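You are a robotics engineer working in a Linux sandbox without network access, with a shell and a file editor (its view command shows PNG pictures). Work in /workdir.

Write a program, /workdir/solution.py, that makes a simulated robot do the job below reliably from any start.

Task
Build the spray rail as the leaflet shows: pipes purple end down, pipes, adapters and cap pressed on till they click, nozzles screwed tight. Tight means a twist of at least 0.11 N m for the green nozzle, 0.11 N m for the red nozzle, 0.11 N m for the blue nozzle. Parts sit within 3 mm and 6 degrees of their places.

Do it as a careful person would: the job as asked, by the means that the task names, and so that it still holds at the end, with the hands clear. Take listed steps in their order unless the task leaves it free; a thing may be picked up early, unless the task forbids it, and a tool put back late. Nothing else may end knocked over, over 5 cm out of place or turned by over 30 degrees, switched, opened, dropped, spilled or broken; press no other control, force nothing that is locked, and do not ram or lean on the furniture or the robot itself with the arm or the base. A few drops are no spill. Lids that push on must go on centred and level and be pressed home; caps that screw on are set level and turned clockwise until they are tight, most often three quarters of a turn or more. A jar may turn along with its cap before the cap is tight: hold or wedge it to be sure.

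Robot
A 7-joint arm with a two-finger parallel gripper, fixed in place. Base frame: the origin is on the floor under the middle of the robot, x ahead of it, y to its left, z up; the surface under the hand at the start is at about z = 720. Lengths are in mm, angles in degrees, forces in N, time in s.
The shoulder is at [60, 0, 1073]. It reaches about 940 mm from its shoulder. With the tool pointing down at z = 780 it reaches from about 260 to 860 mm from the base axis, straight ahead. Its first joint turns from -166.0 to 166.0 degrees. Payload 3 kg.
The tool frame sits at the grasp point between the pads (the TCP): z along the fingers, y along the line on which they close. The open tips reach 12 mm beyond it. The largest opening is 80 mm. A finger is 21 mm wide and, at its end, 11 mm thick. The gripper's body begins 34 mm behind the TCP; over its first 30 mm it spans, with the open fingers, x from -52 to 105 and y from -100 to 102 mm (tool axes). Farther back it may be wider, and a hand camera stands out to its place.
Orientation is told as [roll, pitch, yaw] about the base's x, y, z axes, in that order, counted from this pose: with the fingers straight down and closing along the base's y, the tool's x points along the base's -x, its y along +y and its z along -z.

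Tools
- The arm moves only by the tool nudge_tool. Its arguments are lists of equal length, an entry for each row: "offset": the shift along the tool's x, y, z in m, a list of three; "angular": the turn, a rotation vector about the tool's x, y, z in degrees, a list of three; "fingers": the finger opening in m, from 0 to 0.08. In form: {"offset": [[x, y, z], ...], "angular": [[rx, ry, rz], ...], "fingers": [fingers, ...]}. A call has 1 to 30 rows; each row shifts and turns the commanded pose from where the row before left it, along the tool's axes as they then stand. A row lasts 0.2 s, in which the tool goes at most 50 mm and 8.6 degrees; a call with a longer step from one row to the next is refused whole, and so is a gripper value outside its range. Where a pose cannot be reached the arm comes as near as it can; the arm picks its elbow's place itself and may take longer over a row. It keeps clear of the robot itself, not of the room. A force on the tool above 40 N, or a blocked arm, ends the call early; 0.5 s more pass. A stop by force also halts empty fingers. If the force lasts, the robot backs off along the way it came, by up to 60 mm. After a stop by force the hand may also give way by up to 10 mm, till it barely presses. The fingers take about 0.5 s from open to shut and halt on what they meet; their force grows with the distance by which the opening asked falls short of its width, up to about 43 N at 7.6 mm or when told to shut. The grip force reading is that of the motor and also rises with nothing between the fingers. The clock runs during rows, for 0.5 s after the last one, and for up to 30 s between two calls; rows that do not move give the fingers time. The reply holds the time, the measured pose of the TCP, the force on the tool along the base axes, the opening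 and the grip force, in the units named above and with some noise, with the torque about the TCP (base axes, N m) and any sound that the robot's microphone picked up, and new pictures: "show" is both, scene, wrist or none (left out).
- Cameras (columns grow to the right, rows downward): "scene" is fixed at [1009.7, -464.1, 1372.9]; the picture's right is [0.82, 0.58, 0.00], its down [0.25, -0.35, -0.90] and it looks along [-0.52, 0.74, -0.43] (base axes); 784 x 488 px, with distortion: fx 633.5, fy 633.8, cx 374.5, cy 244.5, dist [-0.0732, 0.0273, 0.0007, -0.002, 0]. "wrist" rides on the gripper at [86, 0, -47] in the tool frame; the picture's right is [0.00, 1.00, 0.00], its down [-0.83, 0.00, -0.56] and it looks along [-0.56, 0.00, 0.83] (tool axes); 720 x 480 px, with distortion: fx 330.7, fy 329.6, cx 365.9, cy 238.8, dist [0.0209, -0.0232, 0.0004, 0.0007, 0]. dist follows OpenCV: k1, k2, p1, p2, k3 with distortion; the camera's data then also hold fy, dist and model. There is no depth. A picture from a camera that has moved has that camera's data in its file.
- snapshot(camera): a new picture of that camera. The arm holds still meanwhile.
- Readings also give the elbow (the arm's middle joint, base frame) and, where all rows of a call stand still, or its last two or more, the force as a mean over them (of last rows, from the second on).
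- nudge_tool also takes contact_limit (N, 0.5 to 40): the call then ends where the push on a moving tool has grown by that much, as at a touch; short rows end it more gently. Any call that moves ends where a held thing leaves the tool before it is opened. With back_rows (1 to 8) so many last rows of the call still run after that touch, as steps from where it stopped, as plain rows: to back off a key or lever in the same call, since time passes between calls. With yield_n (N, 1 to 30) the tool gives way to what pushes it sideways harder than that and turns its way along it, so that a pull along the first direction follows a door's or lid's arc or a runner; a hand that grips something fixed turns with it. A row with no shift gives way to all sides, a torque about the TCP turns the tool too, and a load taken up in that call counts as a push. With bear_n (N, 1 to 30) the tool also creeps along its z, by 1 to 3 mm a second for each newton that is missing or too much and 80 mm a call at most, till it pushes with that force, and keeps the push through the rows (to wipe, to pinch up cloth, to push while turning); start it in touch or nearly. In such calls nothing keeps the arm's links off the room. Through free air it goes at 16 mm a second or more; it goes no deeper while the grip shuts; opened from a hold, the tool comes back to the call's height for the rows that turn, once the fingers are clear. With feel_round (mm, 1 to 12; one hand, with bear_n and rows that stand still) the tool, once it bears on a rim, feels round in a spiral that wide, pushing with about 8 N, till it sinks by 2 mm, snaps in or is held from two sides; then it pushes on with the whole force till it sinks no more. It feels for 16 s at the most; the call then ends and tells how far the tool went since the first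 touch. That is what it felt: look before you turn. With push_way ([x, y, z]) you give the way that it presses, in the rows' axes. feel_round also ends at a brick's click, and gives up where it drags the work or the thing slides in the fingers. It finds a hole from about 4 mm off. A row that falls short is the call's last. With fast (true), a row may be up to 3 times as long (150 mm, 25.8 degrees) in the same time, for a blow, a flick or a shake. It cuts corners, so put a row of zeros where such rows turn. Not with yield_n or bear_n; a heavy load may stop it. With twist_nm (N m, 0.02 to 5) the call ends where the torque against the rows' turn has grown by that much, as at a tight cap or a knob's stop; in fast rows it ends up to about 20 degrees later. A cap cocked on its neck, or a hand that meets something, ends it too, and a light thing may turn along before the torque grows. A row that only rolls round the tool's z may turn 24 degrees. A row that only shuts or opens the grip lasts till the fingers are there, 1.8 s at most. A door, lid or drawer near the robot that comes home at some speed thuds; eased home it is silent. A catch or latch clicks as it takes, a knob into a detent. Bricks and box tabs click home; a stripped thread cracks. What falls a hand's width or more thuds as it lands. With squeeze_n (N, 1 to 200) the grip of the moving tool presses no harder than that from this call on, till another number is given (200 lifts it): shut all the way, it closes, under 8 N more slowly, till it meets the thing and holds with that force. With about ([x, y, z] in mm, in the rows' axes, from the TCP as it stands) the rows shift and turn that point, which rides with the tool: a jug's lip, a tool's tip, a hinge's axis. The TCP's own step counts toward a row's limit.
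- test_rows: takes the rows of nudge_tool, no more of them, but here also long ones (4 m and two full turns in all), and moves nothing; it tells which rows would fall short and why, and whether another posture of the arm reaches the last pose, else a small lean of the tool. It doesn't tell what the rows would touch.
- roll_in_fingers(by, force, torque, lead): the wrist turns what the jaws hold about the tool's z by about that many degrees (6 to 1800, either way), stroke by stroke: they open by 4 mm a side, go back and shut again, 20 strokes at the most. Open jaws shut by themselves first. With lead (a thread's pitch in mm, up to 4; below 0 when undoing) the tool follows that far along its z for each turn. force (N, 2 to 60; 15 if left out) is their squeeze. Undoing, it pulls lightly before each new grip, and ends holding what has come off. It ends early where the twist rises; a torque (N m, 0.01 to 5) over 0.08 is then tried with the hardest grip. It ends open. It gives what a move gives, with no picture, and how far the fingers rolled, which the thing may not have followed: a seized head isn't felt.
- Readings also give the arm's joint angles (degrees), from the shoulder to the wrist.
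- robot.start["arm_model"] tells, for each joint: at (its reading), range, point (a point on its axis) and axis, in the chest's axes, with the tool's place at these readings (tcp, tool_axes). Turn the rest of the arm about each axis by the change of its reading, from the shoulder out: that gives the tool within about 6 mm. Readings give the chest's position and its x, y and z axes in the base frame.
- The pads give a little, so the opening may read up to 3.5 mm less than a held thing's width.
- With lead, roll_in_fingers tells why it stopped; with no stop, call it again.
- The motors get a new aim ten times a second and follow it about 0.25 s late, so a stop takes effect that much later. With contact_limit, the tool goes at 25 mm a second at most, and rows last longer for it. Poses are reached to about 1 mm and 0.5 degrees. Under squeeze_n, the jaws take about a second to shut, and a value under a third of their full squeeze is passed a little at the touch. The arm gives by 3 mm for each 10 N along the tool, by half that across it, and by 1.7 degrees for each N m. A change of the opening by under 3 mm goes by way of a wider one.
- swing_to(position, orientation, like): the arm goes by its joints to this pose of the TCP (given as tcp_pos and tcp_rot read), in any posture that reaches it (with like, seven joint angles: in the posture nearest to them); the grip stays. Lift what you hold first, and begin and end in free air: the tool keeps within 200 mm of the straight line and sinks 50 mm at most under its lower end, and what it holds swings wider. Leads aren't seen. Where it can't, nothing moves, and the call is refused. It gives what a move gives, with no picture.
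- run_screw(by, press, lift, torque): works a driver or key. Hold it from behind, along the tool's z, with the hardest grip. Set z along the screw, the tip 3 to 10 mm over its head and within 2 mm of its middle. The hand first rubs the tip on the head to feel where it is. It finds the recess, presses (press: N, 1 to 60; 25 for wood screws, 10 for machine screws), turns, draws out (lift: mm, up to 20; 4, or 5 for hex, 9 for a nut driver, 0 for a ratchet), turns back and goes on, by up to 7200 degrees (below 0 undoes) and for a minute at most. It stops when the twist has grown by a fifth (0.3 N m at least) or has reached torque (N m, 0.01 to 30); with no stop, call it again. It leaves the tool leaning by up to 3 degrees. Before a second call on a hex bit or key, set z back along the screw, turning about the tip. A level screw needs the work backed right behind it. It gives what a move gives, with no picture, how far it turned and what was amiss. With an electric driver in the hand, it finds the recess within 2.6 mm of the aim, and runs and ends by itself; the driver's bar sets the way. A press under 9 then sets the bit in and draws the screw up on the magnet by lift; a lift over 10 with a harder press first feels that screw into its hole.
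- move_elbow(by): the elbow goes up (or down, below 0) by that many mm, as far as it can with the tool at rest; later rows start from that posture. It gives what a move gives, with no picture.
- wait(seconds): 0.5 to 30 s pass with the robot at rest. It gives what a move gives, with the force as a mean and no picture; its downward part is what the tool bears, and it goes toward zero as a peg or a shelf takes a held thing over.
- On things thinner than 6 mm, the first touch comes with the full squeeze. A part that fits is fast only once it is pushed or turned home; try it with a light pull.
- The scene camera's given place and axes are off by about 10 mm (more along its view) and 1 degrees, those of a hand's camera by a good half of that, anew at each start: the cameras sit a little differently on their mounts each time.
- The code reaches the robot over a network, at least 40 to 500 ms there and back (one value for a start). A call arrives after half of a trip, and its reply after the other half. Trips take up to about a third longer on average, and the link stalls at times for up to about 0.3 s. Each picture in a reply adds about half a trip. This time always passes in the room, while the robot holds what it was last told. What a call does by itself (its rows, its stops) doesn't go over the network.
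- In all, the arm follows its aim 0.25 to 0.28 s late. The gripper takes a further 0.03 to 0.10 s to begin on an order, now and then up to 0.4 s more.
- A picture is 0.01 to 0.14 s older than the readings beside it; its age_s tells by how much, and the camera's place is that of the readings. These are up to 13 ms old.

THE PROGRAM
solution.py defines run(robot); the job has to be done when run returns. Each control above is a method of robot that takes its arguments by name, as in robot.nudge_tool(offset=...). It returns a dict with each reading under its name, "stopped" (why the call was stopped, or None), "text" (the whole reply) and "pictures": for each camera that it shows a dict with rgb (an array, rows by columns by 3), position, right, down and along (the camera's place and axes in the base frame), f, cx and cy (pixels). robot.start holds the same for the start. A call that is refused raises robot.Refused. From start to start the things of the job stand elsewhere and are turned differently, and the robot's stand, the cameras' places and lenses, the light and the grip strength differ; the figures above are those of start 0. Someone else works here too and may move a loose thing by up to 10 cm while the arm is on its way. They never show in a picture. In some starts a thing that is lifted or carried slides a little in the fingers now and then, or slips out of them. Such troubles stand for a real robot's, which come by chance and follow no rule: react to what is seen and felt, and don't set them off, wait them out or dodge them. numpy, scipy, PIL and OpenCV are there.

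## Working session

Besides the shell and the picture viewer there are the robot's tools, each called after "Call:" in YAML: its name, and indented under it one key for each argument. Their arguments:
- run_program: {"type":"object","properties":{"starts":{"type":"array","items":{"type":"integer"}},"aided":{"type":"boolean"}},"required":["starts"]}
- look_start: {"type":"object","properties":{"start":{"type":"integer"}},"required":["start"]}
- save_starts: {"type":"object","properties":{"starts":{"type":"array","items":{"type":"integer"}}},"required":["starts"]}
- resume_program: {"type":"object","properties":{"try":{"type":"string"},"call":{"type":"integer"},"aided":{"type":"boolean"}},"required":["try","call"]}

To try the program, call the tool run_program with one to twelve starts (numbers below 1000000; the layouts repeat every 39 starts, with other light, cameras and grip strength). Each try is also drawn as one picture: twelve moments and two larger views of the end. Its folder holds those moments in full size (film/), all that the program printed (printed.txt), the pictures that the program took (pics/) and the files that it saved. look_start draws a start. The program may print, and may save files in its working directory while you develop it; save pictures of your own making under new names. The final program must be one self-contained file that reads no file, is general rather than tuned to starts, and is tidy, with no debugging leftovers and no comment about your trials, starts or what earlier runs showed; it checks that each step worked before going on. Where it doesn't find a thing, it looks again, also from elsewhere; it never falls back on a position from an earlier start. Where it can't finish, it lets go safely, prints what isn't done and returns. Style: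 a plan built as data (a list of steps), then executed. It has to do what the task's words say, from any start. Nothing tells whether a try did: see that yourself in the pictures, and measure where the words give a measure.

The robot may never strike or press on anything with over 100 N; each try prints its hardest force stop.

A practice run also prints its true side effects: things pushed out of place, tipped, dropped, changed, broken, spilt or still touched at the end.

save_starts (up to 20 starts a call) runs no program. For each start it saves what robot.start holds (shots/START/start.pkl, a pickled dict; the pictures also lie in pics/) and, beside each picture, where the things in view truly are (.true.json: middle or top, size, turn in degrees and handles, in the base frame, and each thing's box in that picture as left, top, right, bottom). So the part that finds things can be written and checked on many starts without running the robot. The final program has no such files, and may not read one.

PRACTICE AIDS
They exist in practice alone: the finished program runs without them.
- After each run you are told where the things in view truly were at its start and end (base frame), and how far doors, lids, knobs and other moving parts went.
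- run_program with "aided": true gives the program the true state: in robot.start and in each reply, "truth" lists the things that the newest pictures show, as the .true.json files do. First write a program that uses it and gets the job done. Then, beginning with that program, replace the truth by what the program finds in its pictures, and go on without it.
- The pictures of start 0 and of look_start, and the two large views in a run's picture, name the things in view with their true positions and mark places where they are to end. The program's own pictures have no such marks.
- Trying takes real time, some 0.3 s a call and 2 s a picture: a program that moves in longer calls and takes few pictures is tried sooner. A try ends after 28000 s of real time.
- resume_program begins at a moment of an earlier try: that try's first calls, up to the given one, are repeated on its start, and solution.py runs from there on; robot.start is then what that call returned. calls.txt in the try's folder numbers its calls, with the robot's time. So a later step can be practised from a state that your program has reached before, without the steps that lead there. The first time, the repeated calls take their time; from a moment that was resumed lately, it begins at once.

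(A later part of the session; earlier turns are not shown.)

```bash
cd /workdir; ls; cat build.sh; wc -l src/*; cat src/a_base.py src/b_view.py
```

```text
V0.pkl
build.sh
calib0.py
cam0.py
dev.py
devlib.py
exp_head.py
lib0.py
lib1.py
meas.py
pics
runs
shots
solution.py
src
start0
t.py
t1.py
t2.py
t_rail.py
truthlib.py
v
x.py
#!/bin/bash
# usage: build.sh [extra.py ...]   (dev build with logging)
cd /workdir; cat src/*.py dev.py "$@" > solution.py; python -c "import ast;ast.parse(open('solution.py').read())"
   83 src/a_base.py
  112 src/b_view.py
   74 src/c_rail.py
   64 src/d_calib.py
  114 src/e_shape.py
  128 src/f_fit.py
  143 src/g_bench.py
   91 src/h_parts.py
   99 src/j_plan.py
  111 src/k_arm.py
  114 src/l_scene.py
 1133 total
"""Builds the spray rail: pipes, adapters, screens, nozzles and cap, in the order of the leaflet.

Lengths are in mm, angles in degrees, forces in N. Every part is a solid of revolution; its pose is
the middle of its lower end (its foot) and the direction of its axis.
"""
import copy
from dataclasses import dataclass

import cv2
import numpy as np
from scipy.optimize import least_squares
from scipy.spatial.transform import Rotation

UP = np.array([0.0, 0.0, 1.0])
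TOOL_DOWN = np.diag([-1.0, 1.0, -1.0])
SHOULDER = np.array([60.0, 0.0, 1073.0])
TABLE_Z = 720.0


class Trouble(Exception):
    """A step did not work out; the text says what was seen or felt."""


# ---------------------------------------------------------------- geometry

def unit(v):
    return v / np.maximum(np.linalg.norm(v, axis=-1, keepdims=True), 1e-9)


def turn(vector):
    return Rotation.from_rotvec(vector, degrees=True).as_matrix()


def turn_vector(matrix):
    return Rotation.from_matrix(matrix).as_rotvec(degrees=True)


def level(angle):
    """The horizontal unit vector at this angle from the base's x."""
    return np.array([np.cos(np.radians(angle)), np.sin(np.radians(angle)), 0.0])


def bearing(v):
    return np.degrees(np.arctan2(v[1], v[0]))


def angle_between(a, b):
    return np.degrees(np.arctan2(np.linalg.norm(np.cross(a, b)), a @ b))


def shortest_turn(a, b):
    """The rotation vector that takes direction a to direction b."""
    return unit(np.cross(a, b)) * angle_between(a, b)


def at_height(point, z):
    return np.array([point[0], point[1], z], float)


def attitude(heading, pitch=0.0):
    """Tool axes: the hand's camera looks towards the heading; a positive pitch lifts the camera."""
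    return turn(heading * UP) @ turn([0.0, pitch, 0.0]) @ TOOL_DOWN


def heading_and_lean(position, axes):
    """Splits tool axes into a heading, unwrapped to suit the last joint, and a lean from the vertical."""
    lean = shortest_turn(-UP, axes[:, 2])
    heading = turn_vector(turn(-lean) @ axes @ TOOL_DOWN)[2]
    outward = bearing(position - SHOULDER)
    return outward + (heading - outward + 135) % 360 - 135, lean


def reach_margin(position, axes):
    """How far (mm, or degrees for the last joint) a pose is inside what the arm can do."""
    flange = position - 207 * axes[:, 2] - SHOULDER
    along = flange @ axes[:, 2]
    across = np.linalg.norm(flange - along * axes[:, 2])
    stretch = np.hypot(along, across - 88)
    heading = heading_and_lean(position, axes)[0] - bearing(position - SHOULDER)
    inner = min(np.linalg.norm(flange[:2]), np.linalg.norm((position - SHOULDER)[:2])) - 240
    return min(705 - stretch, inner, heading + 105, 195 - heading)


# ---------------------------------------------------------------- pictures

CAMERA_MOUNT = np.array([85.8, 0.0, -47.5])
CAMERA_SLANT = 34.2


class View:
    """A picture with its camera. tool is the hand's pose and gap its opening, for a wrist picture."""

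    def __init__(self, picture, tool=None, gap=80.0):
        self.rgb = picture["rgb"]
        self.position = np.array(picture["position"], float)
        left, _, right = np.linalg.svd(np.array([picture["right"], picture["down"], picture["along"]]).T)
        self.axes = left @ right
        self.lens = np.array([[picture["f"], 0, picture["cx"]],
                              [0, picture.get("fy", picture["f"]), picture["cy"]], [0, 0, 1.0]])
        self.distortion = np.array(picture.get("dist", np.zeros(5)), float)
        self.tool, self.gap = tool, gap
        self.usable = np.ones(self.rgb.shape[:2], np.uint8)
        if tool is not None:
            self.mask_fingers(14)
        smooth = cv2.GaussianBlur(self.rgb.astype(np.float32), (0, 0), 0.7)
        logs = np.log(smooth + 10)
        typical = np.median(logs[self.usable > 0], 0)
        self.colours, self.cast = logs - typical, typical - typical.mean()
        self.edges = edge_tensor(smooth)

    def correct(self, mount_error, cast):
        """Allows for the camera's colour cast and the error of its mount (a shift and a turn in its own axes)."""
        self.colours, self.cast = self.colours + (self.cast - cast), cast
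        self.position = self.position + self.axes @ mount_error[:3]
        self.axes = self.axes @ turn(mount_error[3:])
        self.mask_fingers(4)
        return self

    def mask_fingers(self, margin):
        self.usable[:] = 1
        position, axes = self.tool
        for side in (-1, 1):
            for block in FINGER_BLOCKS:
                corners = block_points(block, 100) + [0, self.gap / 2, 0]
                self.hide(position + (corners * [1, side, 1]) @ axes.T, margin)

    def hide(self, corners, margin):
        """Leaves out the part of the picture that a convex thing with these corners covers."""
        outline = cv2.convexHull(self.project(corners, limit=False).clip(-5000, 5000).round().astype(np.int32))
        cv2.fillConvexPoly(self.usable, outline, 0)
        cv2.polylines(self.usable, [outline], True, 0, 2 * margin + 1)

    def project(self, points, limit=True):
        """Pixels of base-frame points; with limit, those far outside the lens's field get a far-off pixel."""
        local = (np.asarray(points, float) - self.position) @ self.axes
        depth = np.maximum(local[..., 2], 1e-3)
        x, y = local[..., 0] / depth, local[..., 1] / depth
        r2 = np.minimum(x * x + y * y, 2.2)
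        k1, k2, p1, p2, k3 = self.distortion
        gain = 1 + r2 * (k1 + r2 * (k2 + r2 * k3))
        u = x * gain + 2 * p1 * x * y + p2 * (r2 + 2 * x * x)
        v = y * gain + p1 * (r2 + 2 * y * y) + 2 * p2 * x * y
        pixels = np.stack([u, v], -1) * np.diag(self.lens)[:2] + self.lens[:2, 2]
        if limit:
            pixels[r2 >= 2.2] = -1000
        return pixels

    def rays(self, pixels):
        """Sight lines in the camera's axes, at depth 1."""
        flat = cv2.undistortPoints(np.asarray(pixels, float).reshape(-1, 1, 2), self.lens, self.distortion)
        return np.c_[flat.reshape(-1, 2), np.ones(len(flat))]

    def on_level(self, pixels, z):
        rays = self.rays(pixels) @ self.axes.T
        return self.position + rays * (z - self.position[2]) / np.minimum(rays[:, 2:], -1e-3)

    def sample(self, image, pixels):
        grid = pixels.astype(np.float32).reshape(-1, pixels.shape[-2], 2)
        values = cv2.remap(image, grid, None, cv2.INTER_LINEAR, borderMode=cv2.BORDER_REPLICATE)
        return values.reshape(pixels.shape[:-1] + image.shape[2:])

    def shows(self, pixels):
        rows, columns = self.usable.shape
        x, y = pixels[..., 0].round().astype(int), pixels[..., 1].round().astype(int)
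        inside = (x > 1) & (x < columns - 2) & (y > 1) & (y < rows - 2)
        return inside & (self.usable[y.clip(0, rows - 1), x.clip(0, columns - 1)] > 0)


def edge_tensor(image):
    """The colour gradient's products (xx, xy, yy), scaled so that a clear edge peaks near 1."""
    light = cv2.GaussianBlur(image, (0, 0), 3) + 25
    across, down = (cv2.Sobel(image, -1, *order) / (8 * light) for order in ((1, 0), (0, 1)))
    tensor = np.stack([across * across, across * down, down * down], -1).mean(2)
    peak = cv2.dilate(np.sqrt(tensor[..., 0] + tensor[..., 2]), np.ones((5, 5)))
    return tensor / (peak[..., None] + 0.02) ** 2


def camera_pose(position, heading, tilt):
    """The tool pose that puts the hand's camera at a position, looking tilt degrees up from straight down."""
    axes = attitude(heading, CAMERA_SLANT - tilt)
    return position - axes @ CAMERA_MOUNT, axes


# A block is (x from, x to, y from, y to, z from, z to) in tool axes; a finger's y counts from its pad.
FINGER_BLOCKS = [(-10.5, 10.5, 0, 12, -9, 12), (-10.5, 10.5, 8, 19, -17, -7), (-10.5, 10.5, 12, 27, -36, -16)]


def block_points(block, spacing):
    """Points on the faces of a block, at most this far apart."""
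    low, high = np.reshape(block, (3, 2)).T
    ticks = [np.linspace(a, b, int(np.ceil((b - a) / spacing)) + 1) for a, b in zip(low, high)]
    points = np.stack(np.meshgrid(*ticks), -1).reshape(-1, 3)
    return points[((points == low) | (points == high)).any(1)]
```

```bash
cd /workdir; cat src/c_rail.py src/d_calib.py src/e_shape.py
```

```text
# ---------------------------------------------------------------- finding the rail

SOCKET_OFFSETS = (-135.0, -45.0, 45.0, 135.0)
SOCKET_RIM_Z, SOCKET_FLOOR_Z, RAIL_BOARD_Z = 797.0, 778.0, 738.0


@dataclass
class Frame:
    """A place and a direction on the table. For the rail, u runs from the inlet and v away from its label."""
    middle: np.ndarray
    angle: float

    def point(self, u, v, z=TABLE_Z):
        u, v, z = (np.asarray(c, float)[..., None] for c in (u, v, z))
        return at_height(self.middle, 0) + u * level(self.angle) + v * level(self.angle + 90) + z * UP

    def local(self, points):
        offset = np.asarray(points) - self.middle
        return offset @ level(self.angle), offset @ level(self.angle + 90)

    @property
    def axes(self):
        return turn(self.angle * UP)

    def grid(self, u_range, v_range, step, z):
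        return self.point(*np.meshgrid(np.arange(*u_range, step), np.arange(*v_range, step)), z)


def woodiness(colours):
    """1 for the colour of wood or brass, 0 for grey."""
    red, green, blue = np.moveaxis(colours, -1, 0)
    return np.clip((red - blue - 0.2) / 0.2, 0, 1) * np.clip((green - blue - 0.05) / 0.1, 0, 1)


def rail_evidence(view, plane, extent, step):
    """Maps of how much each place looks like a socket's mouth and like the rail's board."""
    pixels = view.project(plane.grid(extent, extent, step, SOCKET_RIM_Z))
    light = view.sample(view.colours, pixels).mean(-1)
    radius = np.hypot(*np.mgrid[-7:8, -7:8]) * step
    rim, hole = np.exp(-((radius - 15.2) / 2) ** 2), 1.0 * (radius < 10)
    mouth = cv2.filter2D(light, -1, rim / rim.sum() - hole / hole.sum()).clip(-0.2, 0.6) / 0.6
    mouth[~view.shows(pixels)] = 0
    pixels = view.project(plane.grid(extent, extent, step, RAIL_BOARD_Z))
    wood = woodiness(view.sample(view.colours, pixels)) * view.shows(pixels)
    return cv2.dilate(mouth, np.ones((2, 2))), cv2.blur(wood.astype(np.float32), (3, 3))


def find_rail(view):
    """The best place for four mouths in a row over a wooden board, and a score from 0 to 1."""
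    step, extent = 3.0, (-1000, 1000)
    plane = Frame(np.zeros(3), 0.0)
    mouth, wood = rail_evidence(view, plane, extent, step)
    rows, columns = np.nonzero(mouth > 0.3)
    first = plane.point(extent[0] + step * columns, extent[0] + step * rows)

    def values(image, points):
        cells = ((points[..., :2] - extent[0]) / step).round().astype(int).clip(0, len(image) - 1)
        return image[cells[..., 1], cells[..., 0]]

    best = (0.0, None)
    for angle in np.arange(-180, 180, 1.0):
        row = Frame(np.zeros(3), angle)
        middles = first - row.point(SOCKET_OFFSETS[1], 0, 0)
        distance = middles @ level(angle + 90)
        middles = middles[(distance > 300) & (np.linalg.norm(middles[:, :2], axis=1) < 950), None]
        if len(middles):
            mouths = values(mouth, middles + row.point(SOCKET_OFFSETS, 0, 0))
            strips = [values(wood, middles + row.point(np.arange(-180, 181, 30), v, 0)).mean(1) for v in (-34, 34)]
            scores = 0.3 * mouths.mean(1) + 0.3 * mouths.min(1) + 0.4 * np.maximum(*strips)
            if scores.max() > best[0]:
                best = (scores.max(), Frame(middles[scores.argmax(), 0], angle))
    return best


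# ---------------------------------------------------------------- the hand camera's mount

def features(view):
    """Sight lines, descriptions and sizes of the corners and spots in a picture."""
    grey = cv2.cvtColor(view.rgb, cv2.COLOR_RGB2GRAY)
    finder = cv2.SIFT_create(1500, contrastThreshold=0.015, enable_precise_upscale=True)
    spots, looks = finder.detectAndCompute(grey, view.usable)
    if len(spots) < 2:
        raise Trouble("the hand's camera shows nothing")
    return (view.rays([spot.pt for spot in spots]), np.sqrt(looks / looks.sum(1, keepdims=True)),
            np.array([spot.size for spot in spots]))


class Matches:
    """Spots that show in two pictures each."""

    def __init__(self, views):
        found = [features(view) for view in views]
        pairs = []
        for i, j in zip(*np.triu_indices(len(views), 1)):
            if np.linalg.norm(views[i].position - views[j].position) > 40:
                likeness = found[i][1] @ found[j][1].T
                other, (second, best) = likeness.argmax(1), np.sort(likeness, 1)[:, -2:].T
                mutual = likeness.argmax(0)[other] == np.arange(len(other))
                for k in np.nonzero(mutual & (1 - best < 0.7 * (1 - second)))[0]:
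                    pairs.append([i, j, *found[i][0][k], *found[j][0][other[k]], found[i][2][k]])
        if len(pairs) < 100:
            raise Trouble("the pictures have too little in common to calibrate the camera")
        pairs = np.array(pairs)
        self.index = pairs[:, :2].astype(int).T
        self.rays = np.stack([pairs[:, 2:5], pairs[:, 5:8]])
        self.weight = views[0].lens[0, 0] / np.hypot(1, pairs[:, 8] / 6)
        self.axes = np.array([view.axes for view in views])
        self.positions = np.array([view.position for view in views])

    def sight_lines(self, mount_error):
        axes = (self.axes @ turn(mount_error[3:]))[self.index]
        origins = (self.positions + self.axes @ mount_error[:3])[self.index]
        return origins, np.einsum("snij,snj->sni", axes, self.rays), axes

    def misses(self, mount_error):
        """By how many pixels each pair of sight lines fails to meet."""
        origins, rays, axes = self.sight_lines(mount_error)
        normals = np.cross(origins[1] - origins[0], rays[::-1])
        slopes = np.einsum("snij,sni->snj", axes, normals)[..., :2]
        return self.weight * (rays[0] * normals[0]).sum(1) / np.sqrt((slopes ** 2).sum((0, 2)) + 1e-9)

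    def mount_error(self):
        error = np.zeros(6)
        for tolerance in (4, 1.5, 0.5, 0.3):
            error = least_squares(self.misses, error, loss="cauchy", f_scale=tolerance).x
        return error

    def points(self, mount_error):
        """Where the sight lines meet, for the pairs that agree."""
        origins, rays, _ = self.sight_lines(mount_error)
        rays = unit(rays)
        normal = np.cross(rays[0], rays[1])
        spread = (normal ** 2).sum(1)
        depth = (np.cross(origins[1] - origins[0], rays[1]) * normal).sum(1) / np.maximum(spread, 1e-9)
        good = (np.abs(self.misses(mount_error)) < 0.7) & (spread > 0.03) & (depth > 100)
        return (origins[0] + depth[:, None] * rays[0])[good]


# ---------------------------------------------------------------- the parts' shapes

class Shape:
    """A solid of revolution. Its section is a ring of (radius, height, paint of the face that begins there)."""

    def __init__(self, kind, section):
        self.kind = kind
        self.corners = np.array([corner[:2] for corner in section], float)
        self.paints = [corner[2] for corner in section]
        self.radius, self.height = self.corners.max(0)
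        solid = np.zeros((5 * int(self.height + 4), 5 * int(self.radius + 3)), np.uint8)
        cv2.fillPoly(solid, [(5 * (self.corners + [0, 2])).round().astype(np.int32)], 1)
        self.solid = cv2.erode(solid, np.ones((3, 3), np.uint8))
        self.faces = list(zip(self.corners, np.roll(self.corners, -1, 0), self.paints))
        self.lowest = -1.0
        angles, samples = np.linspace(0, 2 * np.pi, 14, endpoint=False), []
        for number, (start, end, paint) in enumerate(self.faces):
            normals = revolve(unit(end - start)[::-1] * [1, -1], angles)
            shares = np.linspace(0, 1, int(min(np.linalg.norm(end - start) / 5, 5)) + 3)[1:-1] if paint else []
            samples += [np.c_[revolve(start + s * (end - start), angles), normals, 0 * angles + number] for s in shares]
        samples = np.vstack(samples)
        self.surface, self.normals, self.face_numbers = samples[:, :3], samples[:, 3:6], samples[:, 6].astype(int)

    def above(self, height):
        """The same shape, hidden up to this height."""
        shape = copy.copy(self)
        shape.lowest = height
        return shape

    def in_sight(self, points, eye):
        """Which of its own points the solid does not hide from the eye."""
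        steps = np.geomspace(0.8, np.hypot(self.height, 2 * self.radius), 24)[:, None, None]
        along = points + steps * unit(eye - points)
        rows = (5 * (along[..., 2] + 2)).round().astype(int).clip(0, self.solid.shape[0] - 1)
        columns = (5 * np.hypot(along[..., 0], along[..., 1])).round().astype(int).clip(0, self.solid.shape[1] - 1)
        return ~self.solid[rows, columns].any(0) & (points[:, 2] > self.lowest)

    def outline(self, eye):
        """Points and directions of the rims and flanks seen from an eye in the shape's own x-z plane."""
        points, directions = [], []
        for start, end, _ in self.faces:
            if start[0] > 0:
                angles = np.linspace(0, 2 * np.pi, int(12 + 1.6 * start[0]), endpoint=False)
                points.append(revolve(start, angles))
                directions.append(revolve([1, 0], angles + np.pi / 2))
            widening, rise = end - start
            if rise > 0:
                grazing = (start[0] + widening / rise * (eye[2] - start[1])) / max(eye[0], 1e-3)
                shares = np.linspace(0, 1, int(min(rise / 2.5, 14)) + 3)[1:-1, None]
                for angle in (np.arccos(grazing), -np.arccos(grazing)) if abs(grazing) < 1 else ():
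                    points.append(revolve(start + shares * (end - start), angle))
                    directions.append(revolve(unit(end - start) + 0 * shares, angle))
        points, directions = np.vstack(points), np.vstack(directions)
        seen = self.in_sight(points, eye)
        return points[seen], directions[seen]

    def patches(self, eye):
        """Points on the painted faces that turn towards the eye, with the numbers of these faces."""
        seen = (self.normals * unit(eye - self.surface)).sum(1) > 0.15
        seen[seen] = self.in_sight(self.surface[seen], eye)
        return self.surface[seen], self.face_numbers[seen]


def revolve(corners, angles):
    radius, height, angles = np.broadcast_arrays(*np.moveaxis(np.asarray(corners, float), -1, 0), angles)
    return np.stack([radius * np.cos(angles), radius * np.sin(angles), height], -1)


def pipe(length):
    return Shape("pipe", [(10.2, 0, None), (13.35, 0, "purple"), (13.35, 24, "white"), (13.35, length, "white"),
                          (10.2, length, "hollow")])


def adapter(paint):
    return Shape("adapter", [(13.4, 0, paint), (15.7, 0, paint), (15.7, 22.5, paint), (8.4, 27.5, paint),
                             (8.9, 41.7, None), (5.8, 41.7, "dark"), (5.8, 19, None), (13.4, 19, None)])


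def nozzle(paint):
    return Shape("nozzle", [(9.3, 0, paint), (11.7, 0, paint), (11.7, 17.2, paint), (6.1, 17.2, None),
                            (6.1, 20.7, None), (8.9, 20.7, paint), (8.9, 23.6, paint), (1.9, 23.6, None),
                            (0, 23.6, None), (0, 12, None), (9.3, 12, None)])


SCREEN = Shape("screen", [(0, 0, "yellow"), (5.5, 0, "yellow"), (5.5, 24.4, "yellow"), (7.8, 24.4, "yellow"),
                          (7.8, 26, "yellow"), (4.3, 26, "dark"), (4.3, 2, "dark"), (0, 2, None)])
CAP = Shape("cap", [(13.4, 0, "white"), (16.7, 0, "white"), (16.7, 25.4, "white"), (15.3, 27, "white"),
                    (0, 27, None), (0, 19, None), (13.4, 19, None)])
SOCKET = Shape("socket", [(13.4, 0, None), (16.7, 0, None), (16.7, 4, "white"), (13.4, 4, "hollow")])


@dataclass
class Pose:
    foot: np.ndarray
    axis: np.ndarray

    def at(self, height):
        return self.foot + height * self.axis

    def in_tool(self, position, axes):
        return Pose((self.foot - position) @ axes, self.axis @ axes)

    def from_tool(self, position, axes):
        return Pose(position + axes @ self.foot, axes @ self.axis)

    @property
    def tilt(self):
        return angle_between(self.axis, UP)

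    def facing(self, eye):
        """Axes of the shape whose x-z plane holds the eye, and the eye in these axes."""
        side = unit(np.cross(self.axis, eye - self.foot + 1e-3))
        axes = np.c_[np.cross(side, self.axis), side, self.axis]
        return axes, (eye - self.foot) @ axes
```

```bash
cd /workdir; cat src/f_fit.py src/g_bench.py
```

```text
# ---------------------------------------------------------------- matching shapes to pictures

HUES = {"red": (-4, 16), "green": (-140, 18), "blue": (124, 18), "purple": (57, 16), "yellow": (-80, 9)}
SHADES = {"white": (-0.15, 9), "charcoal": (-9, 0.0), "hollow": (-9, -0.2), "dark": (-9, -0.6)}


def paint_match(colours, paint):
    """From 0 to 1, how well colours (logarithms, relative to the table) suit a paint."""
    red, green, blue = np.moveaxis(colours, -1, 0)
    chroma = (red - green) + 1j * (blue - green)
    if paint in HUES:
        hue, tolerance = HUES[paint]
        miss = np.angle(chroma * np.exp(-1j * np.radians(hue)), deg=True) / tolerance
        return np.clip((abs(chroma) - 0.08) / 0.15, 0, 1) / (1 + miss ** 4)
    low, high = SHADES[paint]
    light = (red + green + blue) / 3
    shade = np.clip(0.5 + np.minimum(light - low, high - light) / 0.3, 0, 1)
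    return shade if paint in ("dark", "hollow") else shade * np.clip((0.2 - abs(chroma)) / 0.1, 0, 1)


class Sighting:
    """What a shape at a pose would show in one view."""

    def __init__(self, view, shape, pose, blockers):
        self.view, self.shape, self.pose = view, shape, pose
        self.middle = pose.at(shape.height / 2)
        sight = self.middle + np.linspace(0, 1, 25)[:, None] * (view.position - self.middle)
        self.blockers = [thing for thing in blockers if thing.distance(sight).min() < shape.height / 2 + shape.radius]
        self.axes, self.eye = pose.facing(view.position)
        local, directions = shape.outline(self.eye)
        points = pose.foot + local @ self.axes.T
        pixels, shown = self.locate(points)
        x, y = unit(view.project(points + 0.3 * directions @ self.axes.T) - pixels)[shown].T
        self.points, self.crossing = points[shown], np.c_[y * y, -2 * x * y, x * x]
        self.at_end = np.abs(local[shown, 2] - shape.height * (self.eye[2] > 0)) < 4
        self.share = shown.sum() / max(len(shown), 1)
        self.scale = view.lens[0, 0] / np.linalg.norm(view.position - self.middle)

    def locate(self, points):
        """The pixels of some points, and which of them the view shows with nothing in the way."""
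        pixels = self.view.project(points)
        shown = self.view.shows(pixels)
        sight = points + np.geomspace(3, 200, 22)[:, None, None] * unit(self.view.position - points)
        for thing in self.blockers:
            shown[shown] = thing.distance(sight[:, shown]).min(0) > 0
        return pixels, shown

    def moved(self, moves):
        """The edge points after each of these moves (a shift, and a small turn about the middle)."""
        return self.points + moves[:, None, :3] + np.cross(np.radians(moves[:, None, 3:]), self.points - self.middle)

    def edge_strengths(self, moves):
        tensor = self.view.sample(self.view.edges, self.view.project(self.moved(moves)))
        across = np.maximum((tensor * self.crossing).sum(-1), 0)
        along = np.maximum(tensor[..., 0] + tensor[..., 2] - across, 0)
        return np.maximum(np.sqrt(across) - np.sqrt(along), 0)

    def edge_match(self):
        """How well the edges are met; the near end and the rest both have to be."""
        strengths = self.edge_strengths(np.zeros((1, 6)))[0]
        groups = [strengths[group].mean() for group in (self.at_end, ~self.at_end) if group.sum() > 5]
        return np.exp(np.mean(np.log(np.add(groups, 0.01)))) if groups else 0.0

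    def colours(self):
        """The colours seen on the shape, and on which of its faces."""
        points, faces = self.shape.patches(self.eye)
        pixels, shown = self.locate(self.pose.foot + points @ self.axes.T)
        return self.view.sample(self.view.colours, pixels[shown]) if shown.any() else np.zeros((0, 3)), faces[shown]

    def colour_match(self):
        colours, faces = self.colours()
        numbers, counts = np.unique(faces, return_counts=True)
        matches = [paint_match(colours[faces == face], self.shape.paints[face]).mean() + 0.02 for face in numbers]
        return np.exp(np.average(np.log(matches), weights=np.minimum(counts, 12))) if matches else 0.0


class Matcher:
    """Compares shapes with some views, in which known things may stand in the way."""

    def __init__(self, views, blockers=()):
        self.views, self.blockers = views, blockers

    def sightings(self, shape, pose, most=6):
        """Sightings in the few views that show most of the shape and are nearest."""
        axis = pose.at(np.linspace(0, shape.height, 4)[:, None])
        seen = [Sighting(view, shape, pose, self.blockers) for view in self.views if view.shows(view.project(axis)).any()]
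        seen = [sighting for sighting in seen if sighting.share > 0.25 and len(sighting.points) > 8]
        return sorted(seen, key=lambda sighting: -sighting.share ** 2 * sighting.scale)[:most]

    def likeness(self, shape, pose):
        """From 0 to 1, how well the views that show most of it bear out a shape at a pose."""
        seen = self.sightings(shape, pose)
        if not seen:
            return 0.0
        most = max(sighting.share for sighting in seen)
        scores = sorted(s.edge_match() * s.colour_match() for s in seen if s.share > most - 0.1)
        return np.sqrt(most) * np.mean(scores[int(0.35 * len(scores)):])

    def fit(self, shape, pose, ways, rounds=3):
        """Slides and turns a pose along the given freedoms until its edges lie on those of the pictures."""
        seen, move = self.sightings(shape, pose), np.zeros(6)
        for index in range(rounds if seen else 0):
            if index == 2:
                seen, move = self.sightings(shape, pose) or seen, np.zeros(6)
            best = seen[0]
            pixels = best.scale * np.linalg.norm(best.moved(ways) - best.points, axis=-1).mean(1)
            steps = np.ceil(np.maximum(pixels / 2.5, 1 + (len(ways) < 4)))
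            while np.prod(2 * steps + 1) * len(seen) > 10000:
                steps[steps.argmax()] -= 1
            ticks = [np.linspace(-1, 1, 2 * int(count) + 1) for count in steps]
            moves = move + np.stack(np.meshgrid(*ticks), -1).reshape(-1, len(ways)) @ ways
            move = moves[np.argmax(sum(s.share ** 2 * s.scale * s.edge_strengths(moves).mean(1) for s in seen))]
            axis = turn(move[3:]) @ best.pose.axis
            pose = Pose(best.middle + move[:3] - shape.height / 2 * axis, axis)
            ways = ways * 0.7 / steps[:, None]
        return pose


def freedoms(shifts=(), turns=(), lever=np.zeros(3)):
    """The ways a pose may be wrong, each as far as it is to be searched. lever leads from the pivot to the middle."""
    turning = [[*np.cross(np.radians(vector), lever), *vector] for vector in turns]
    return np.array([[*shift, 0, 0, 0] for shift in shifts] + turning, float)


def level_freedoms(size):
    return freedoms(size * np.eye(3)[:2])


# ---------------------------------------------------------------- what stands fixed on the bench

LEAFLET_WIDTH, LEAFLET_TOP_Z, LEAFLET_SLANT = 420.0, 985.0, 27.0


def measure_rail(views, rough):
    """The rail's frame from its four sockets, which may lie one place to either side of the rough frame's."""
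    matcher, rims, scores = Matcher(views), [], []
    for u in np.arange(-225, 226, 90):
        pose = matcher.fit(SOCKET, Pose(rough.point(u, 0, SOCKET_RIM_Z - SOCKET.height), UP), level_freedoms(16))
        rims.append(pose.foot)
        scores.append(matcher.likeness(SOCKET, pose))
    first = np.argmax([min(scores[i:i + 4]) for i in range(3)])
    rims = np.array(rims[first:first + 4])
    rail = Frame(rims.mean(0), bearing(np.array(SOCKET_OFFSETS) @ rims))
    if min(scores[first:first + 4]) < 0.15 or np.abs(rail.point(SOCKET_OFFSETS, 0) - rims)[:, :2].max() > 2.5:
        raise Trouble("the rail's four sockets are not in view")
    return rail


def seen_as(views, points, measure):
    """The mean of a measure of colour at some points, over the views that show them."""
    total, count = 0, 1e-3
    for view in views:
        pixels = view.project(points)
        shown = view.shows(pixels)
        total, count = total + measure(view.sample(view.colours, pixels)) * shown, count + shown
    return total / count


def tableness(colours):
    red, green, blue = np.moveaxis(colours, -1, 0)
    return (np.hypot(red - green, blue - green) < 0.055) & (green > -0.5) | (green > 0.4)


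def socket_places(views, rail):
    """The middles of the sockets' floors, counted from the brass inlet."""
    brass = [seen_as(views, rail.point(side * np.arange(178, 200, 3), 0, 765), woodiness).mean() for side in (-1, 1)]
    return rail.point(SOCKET_OFFSETS if brass[0] > brass[1] else SOCKET_OFFSETS[::-1], 0, SOCKET_FLOOR_Z)


@dataclass
class Obstacle:
    """A box of these half sizes whose x-y section is grown by a radius; so also a cylinder along its z."""
    middle: np.ndarray
    axes: np.ndarray
    half: tuple
    radius: float = 0.0

    @property
    def top(self):
        return self.middle[2] + np.abs(self.axes[2]) @ self.half + self.radius * np.hypot(*self.axes[2, :2])

    def distance(self, points):
        beyond = np.abs((points - self.middle) @ self.axes) - self.half
        x, y, z = beyond[..., 0], beyond[..., 1], beyond[..., 2]
        side = np.hypot(np.maximum(x, 0), np.maximum(y, 0)) + np.minimum(np.maximum(x, y), 0) - self.radius
        return np.hypot(np.maximum(side, 0), np.maximum(z, 0)) + np.minimum(np.maximum(side, z), 0)


def slab(frame, half_u, half_v, top, u=0.0, v=0.0):
    return Obstacle(frame.point(u, v, top - 500), frame.axes, (half_u, half_v, 500))


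def cylinder(pose, radius, height):
    return Obstacle(pose.at(height / 2), turn(shortest_turn(UP, pose.axis + 1e-6)), (0, 0, height / 2), radius)


def best_run(values):
    """The first and last index of the stretch with the greatest sum."""
    sums = np.r_[0, np.cumsum(values)]
    last = np.argmax(sums - np.minimum.accumulate(sums))
    return np.array([np.argmin(sums[:last + 1]), last])


def find_leaflet(points, rail):
    """The slanted sheet behind the rail, from the points that were seen above the table."""
    u, v = rail.local(points)
    points = points[(points[:, 2] > TABLE_Z + 15) & (v > 70) & (v < 400) & (np.abs(u) < 400)]
    best = []
    for yaw in np.arange(-25, 25.1, 0.5):
        axes = turn((rail.angle + yaw) * UP) @ turn([-LEAFLET_SLANT, 0, 0])
        depth = points @ axes[:, 1]
        close = np.abs(depth - depth[:, None]) < 3
        if len(points) and close.sum(1).max() > len(best):
            best, best_axes = points[close[close.sum(1).argmax()]], axes
    if len(best) < 15:
        raise Trouble("the leaflet is not in view")
    across = np.sort(best @ best_axes[:, 0])[[0, -1]]
    middle = best_axes @ [across.mean(), np.median(best @ best_axes[:, 1]) + 60, best.mean(0) @ best_axes[:, 2]]
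    middle = middle + best_axes[:, 2] * (LEAFLET_TOP_Z - 60 * np.sin(np.radians(LEAFLET_SLANT)) - middle[2]) / best_axes[2, 2]
    half_width = max(LEAFLET_WIDTH - np.ptp(across) / 2, np.ptp(across) / 2)
    return Obstacle(middle - 200 * best_axes[:, 2], best_axes, (half_width, 60, 200))


def find_boards(views, rail, limits):
    """The loose wooden boards: their flat tops, and the rows of pegs or cups on them."""
    step = 2.0
    grid = rail.grid(*limits, step, TABLE_Z + 9)
    u, v = rail.local(grid)
    wood = (seen_as(views, grid, woodiness) > 0.5) & ((np.abs(u) > 198) | (np.abs(v) > 60))
    wood = cv2.morphologyEx(wood.astype(np.uint8), cv2.MORPH_CLOSE, np.ones((3, 3)))
    count, labels = cv2.connectedComponents(cv2.morphologyEx(wood, cv2.MORPH_OPEN, np.ones((4, 4))))
    flats, rows = [], []
    for label in range(1, count):
        middle, sides, angle = cv2.minAreaRect(grid[labels == label][:, :2].astype(np.float32))
        if max(sides) > 110 and min(sides) < 80:
            frame = Frame(at_height(middle, 0), angle + 90 * (sides[1] > sides[0]))
            half, top, peg_top = (max(sides) / 2 + 2, 730, 747) if max(sides) > 185 else (max(sides) / 2 + 2, 728, 738)
            flats.append(slab(frame, half, min(sides) / 2 + 1, top))
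            rows.append(slab(frame, half - 16, 11, peg_top))
    return flats, rows


class Bench:
    """The rail, the table's extent and everything on it that is no part of the job."""

    def __init__(self, views, rough_rail, points):
        self.rail = rail = measure_rail(views, rough_rail)
        self.sockets = socket_places(views, rail)
        table = seen_as(views, rail.grid((-800, 800), (-480, 600), 4, TABLE_Z), tableness) - 0.5
        first, last = best_run(table[50:140].mean(0))
        self.limits = (4.0 * np.array([first, last]) - 800, 4.0 * best_run(table[:, first:last].mean(1)) - 480)
        (left, right), (_, back) = self.limits
        flats, pegs = find_boards(views, rail, self.limits)
        self.flats = flats + [slab(rail, 190, 42, RAIL_BOARD_Z)]
        self.walls = [slab(rail, 200, 900, 1400, u=left - 200), slab(rail, 200, 900, 1400, u=right + 300),
                      slab(rail, 900, 200, 1400, v=back + 200), find_leaflet(points, rail)]
        downstream = unit(self.sockets[3] - self.sockets[0])
        self.manifold = [cylinder(Pose(at_height(self.sockets[0] - 72 * downstream, 761), downstream), 19, 388)]
        self.manifold += [cylinder(Pose(floor, UP), 17, SOCKET_RIM_Z - SOCKET_FLOOR_Z) for floor in self.sockets]
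        self.rail_body = self.manifold + self.flats[-1:]
        clamps = [slab(rail, 10, 34, 744, u=u) for u in (-90, 90)]
        table_top = slab(rail, 2000, 2000, TABLE_Z)
        self.obstacles = self.flats + pegs + self.walls + self.manifold + clamps + [table_top]

    def floors_near(self, point):
        """The heights that a thing seen near this point may rest on."""
        distances = [flat.distance(at_height(point, TABLE_Z - 100)) for flat in self.flats]
        tops = [flat.top for flat, distance in zip(self.flats, distances) if distance < 10]
        return tops + [TABLE_Z] * bool(min(distances) > -8)
```

```bash
cd /workdir; cat src/h_parts.py src/j_plan.py
```

```text
# ---------------------------------------------------------------- finding the parts

@dataclass(eq=False)
class Part:
    """A loose part has a pose once it is found; a fitted one is on the rail for good."""
    name: str
    shape: Shape
    paint: str
    pose: Pose = None
    fitted: bool = False
    lightness: float = None

    def obstacles(self):
        if self.shape.kind == "adapter":
            return [cylinder(self.pose, 16.5, 26), cylinder(self.pose, 9, self.shape.height)]
        return [cylinder(self.pose, self.shape.radius + 0.3, self.shape.height)]

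    @property
    def top(self):
        return self.pose.at(self.shape.height)


PAINTED_HEIGHT = 12.0
SURE, LIKELY = 0.33, 0.2


def spots(views, bench, paint, z):
    """Where the views agree on a patch of this paint at this height, the clearest first."""
    step = 2.5
    grid = bench.rail.grid(*bench.limits, step, z)
    stricter = {"white": -0.3, "charcoal": 0.3, "dark": 0.3}.get(paint, 0)
    share = seen_as(views, grid, lambda colours: paint_match(colours + stricter, paint)).astype(np.float32)
    contrast = cv2.GaussianBlur(share, (0, 0), 4 / step) - 0.6 * cv2.GaussianBlur(share, (0, 0), 20 / step)
    peaks = (contrast == cv2.dilate(contrast, np.ones((9, 9)))) & (contrast > 0.08)
    places = grid[peaks][np.argsort(-contrast[peaks])]
    free = np.min([thing.distance(places * [1, 1, 0] + 761 * UP) for thing in bench.walls + bench.manifold], 0) > 3
    return places[free]


def rest_freedoms(pose, size):
    """How a part that stands or lies on a level floor can be out of place."""
    return freedoms(size * np.eye(3)[:2], [] if abs(pose.axis[2]) > 0.9 else [min(size, 8) * UP])


def guesses(matcher, bench, part, posture, taken):
    """Rough poses for a part that stands (1), lies (0) or stands on its head (-1)."""
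    shape = part.shape
    marks = [(PAINTED_HEIGHT, part.paint)] + [(shape.height, "dark")] * (shape.kind == "adapter" and posture == 1)
    axes = [posture * UP] if posture else [level(angle) for angle in range(0, 360, 15)]
    for height, paint in marks:
        rise = {1: height, 0: shape.radius, -1: shape.height - height}[posture]
        places = spots(matcher.views, bench, paint, TABLE_Z + rise + 2)
        for spot in [spot for spot in places if all(thing.distance(spot) > 1 for thing in taken)][:8]:
            poses = [Pose(at_height(spot, floor + rise) - height * axis, axis)
                     for floor in bench.floors_near(spot) for axis in axes]
            best = Matcher([sighting.view for sighting in matcher.sightings(shape, poses[0], 3)])
            suits = [max([s.colour_match() for s in best.sightings(shape, pose)], default=0) for pose in poses]
            yield from (pose for pose, suit in zip(poses, suits) if suit > max(0.12, 0.7 * max(suits)))


def share_out(finds, wanted):
    """Gives each part its best find, the surest first, with no two in one place."""
    chosen = {}
    for score, shape, pose in sorted(finds, key=lambda find: -find[0]):
        core = pose.at(np.linspace(4, shape.height - 4, 6)[:, None])
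        free = all(cylinder(other, part.shape.radius, part.shape.height).distance(core).min() > 3
                   for part, (_, other) in chosen.items())
        takers = [part for part in wanted if part.shape is shape and part not in chosen]
        if free and takers and score > LIKELY:
            chosen[takers[0]] = (score, pose)
    return chosen


def search(views, bench, wanted, taken):
    """Looks for parts in some views, and gives a pose to those that it finds."""
    matcher, finds, chosen = Matcher(views, bench.rail_body + taken), [], {}
    for posture in (1, -1, 0):
        sure = [part for part, (score, _) in chosen.items() if score > SURE and (posture == 0 or part.shape.kind == "pipe")]
        known = taken + [cylinder(chosen[part][1], part.shape.radius, part.shape.height) for part in sure]
        for shape, part in {part.shape: part for part in wanted if part not in sure}.items():
            for guess in guesses(matcher, bench, part, posture, known):
                pose = matcher.fit(shape, guess, rest_freedoms(guess, shape.radius + 5), 2 + (posture == 0))
                finds.append((matcher.likeness(shape, pose) * (1 if posture == 1 else 0.9), shape, pose))
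        chosen = share_out(finds, wanted)
    for part, (_, pose) in chosen.items():
        part.pose = matcher.fit(part.shape, pose, rest_freedoms(pose, 1.5))
        colours, faces = map(np.concatenate, zip(*[s.colours() for s in matcher.sightings(part.shape, part.pose)]))
        part.lightness = np.percentile(colours[faces < 4].mean(1), 20)
    return {part: score for part, (score, _) in chosen.items()}


# ---------------------------------------------------------------- choosing grips

BODY_BLOCKS = [(-24, 24, -100, 102, -70, -34), (-31, 31, -100, 102, -110, -70), (-52, -28, -20, 20, -84, -46),
               (72, 108, -13, 13, -86, -50), (30, 80, -10, 10, -100, -74), (-45, 45, -92, 102, -160, -110),
               (-50, 50, -50, 50, -290, -160)]
BODY = np.vstack([block_points(block, 9 - block[5] / 8) for block in BODY_BLOCKS])
FINGER = np.vstack([block_points(block, 7) for block in FINGER_BLOCKS])
MARGINS = np.r_[np.full(2 * len(FINGER), 1.5), np.full(len(BODY), 4.0)]
WIDTHS = {"pipe": 26.7, "adapter": 33.4, "cap": 33.4, "nozzle": 25.0, "screen": 16.0}


def hand_points(opening):
    finger = FINGER + [0, opening / 2, 0]
    return np.vstack([finger, finger * [1, -1, 1], BODY])


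def clearances(position, axes, obstacles, opening):
    """For each obstacle near it, how much more room the hand has than it needs."""
    points = position + hand_points(opening) @ axes.T
    near = [thing for thing in obstacles if thing.distance(position - 100 * axes[:, 2]) < 220]
    return np.array([(thing.distance(points) - MARGINS).min() for thing in near] + [100])


def room(position, axes, obstacles, opening=80):
    return clearances(position, axes, obstacles, opening).min()


def lean_of(axes):
    return angle_between(axes[:, 2], -UP)


def tool_pose(held, target, spin):
    """The tool pose that puts a held part at a target pose, turned by spin about the part's axis."""
    def frame(axis, side):
        side = unit(side - (side @ axis) * axis)
        return np.c_[np.cross(side, axis), side, axis]

    side = np.cross(UP, target.axis) if abs(target.axis[2]) < 0.999 else np.array([0.0, 1.0, 0.0])
    axes = turn(spin * target.axis) @ frame(target.axis, side) @ frame(held.axis, np.array([0.0, 1.0, 0.0])).T
    return target.foot - axes @ held.foot, axes


def realign(axes, held, target):
    """The tool pose nearest to these axes that puts a held part at a target pose."""
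    axes = turn(shortest_turn(axes @ held.axis, target.axis)) @ axes
    return target.foot - axes @ held.foot, axes


@dataclass
class Stance:
    """A pose of the hand at a part, with the opening that it has room for and how awkward it is."""
    cost: float
    position: np.ndarray
    axes: np.ndarray
    opening: float


def stances(held, target, width, obstacles, lift, most_lean=70):
    """The poses, best first, in which the hand could hold a part at a target pose and lift it from there."""
    found = []
    for spin in range(0, 360, 10):
        position, axes = tool_pose(held, target, spin)
        reach = min(reach_margin(position, axes), reach_margin(position + lift * UP, axes))
        if reach < 0 or lean_of(axes) > most_lean or abs(axes[2, 1]) > 0.45:
            continue
        sight = np.linspace(position + 40 * UP + axes @ CAMERA_MOUNT, target.at(8), 12)[:-1]
        cost = 0.15 * max(40 - reach, 0) + 30 * abs(axes[2, 1]) + 4 * any(t.distance(sight).min() < 4 for t in obstacles)
        cost += 0.01 * abs(heading_and_lean(position, axes)[0] - bearing(position - SHOULDER) - 45)
        for slack in (16, 9):
            spare = clearances(position, axes, obstacles, width + slack)
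            if spare.min() >= 0:
                crowding = (np.maximum(12 - spare, 0) ** 2).sum() / 10
                found.append(Stance(cost + crowding + 8 * (slack < 16), position, axes, width + slack))
                break
    return sorted(found, key=lambda stance: stance.cost)


def grips(part):
    """Ways to hold a part as it rests now: their awkwardness, and the part's pose in tool axes."""
    shape, tilt, found = part.shape, part.pose.tilt, []
    for slant in np.arange(-160, 161, 10):
        lean = abs(tilt - abs(slant))
        if lean > 62 or (abs(slant) > tilt + 62) or (tilt > 45 and abs(slant) > tilt):
            continue
        axis = np.array([np.sin(np.radians(slant)), 0, -np.cos(np.radians(slant))])
        towards_tips = np.sign(slant) * np.array([-axis[2], 0, axis[0]]) * (1 if axis[0] * np.sign(slant) > 0 else -1)
        heights = {"pipe": [shape.height - 11], "adapter": [17, 20], "cap": [17, 20], "nozzle": [14.5, 17.5],
                   "screen": [29 if abs(slant) < 25 else 25]}[shape.kind] if tilt < 135 else [9]
        for order, height in enumerate(heights):
            for rise in (0, 3.5, 7, 10) if 45 < tilt < 135 else (0,):
                found.append((0.4 * lean + 2 * order + 0.5 * rise, Pose(rise * towards_tips - height * axis, axis)))
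    return sorted(found, key=lambda grip: grip[0])


def slant_of(held):
    """How far the hand has to lean for a held part to be upright."""
    return angle_between(held.axis, -UP)
```

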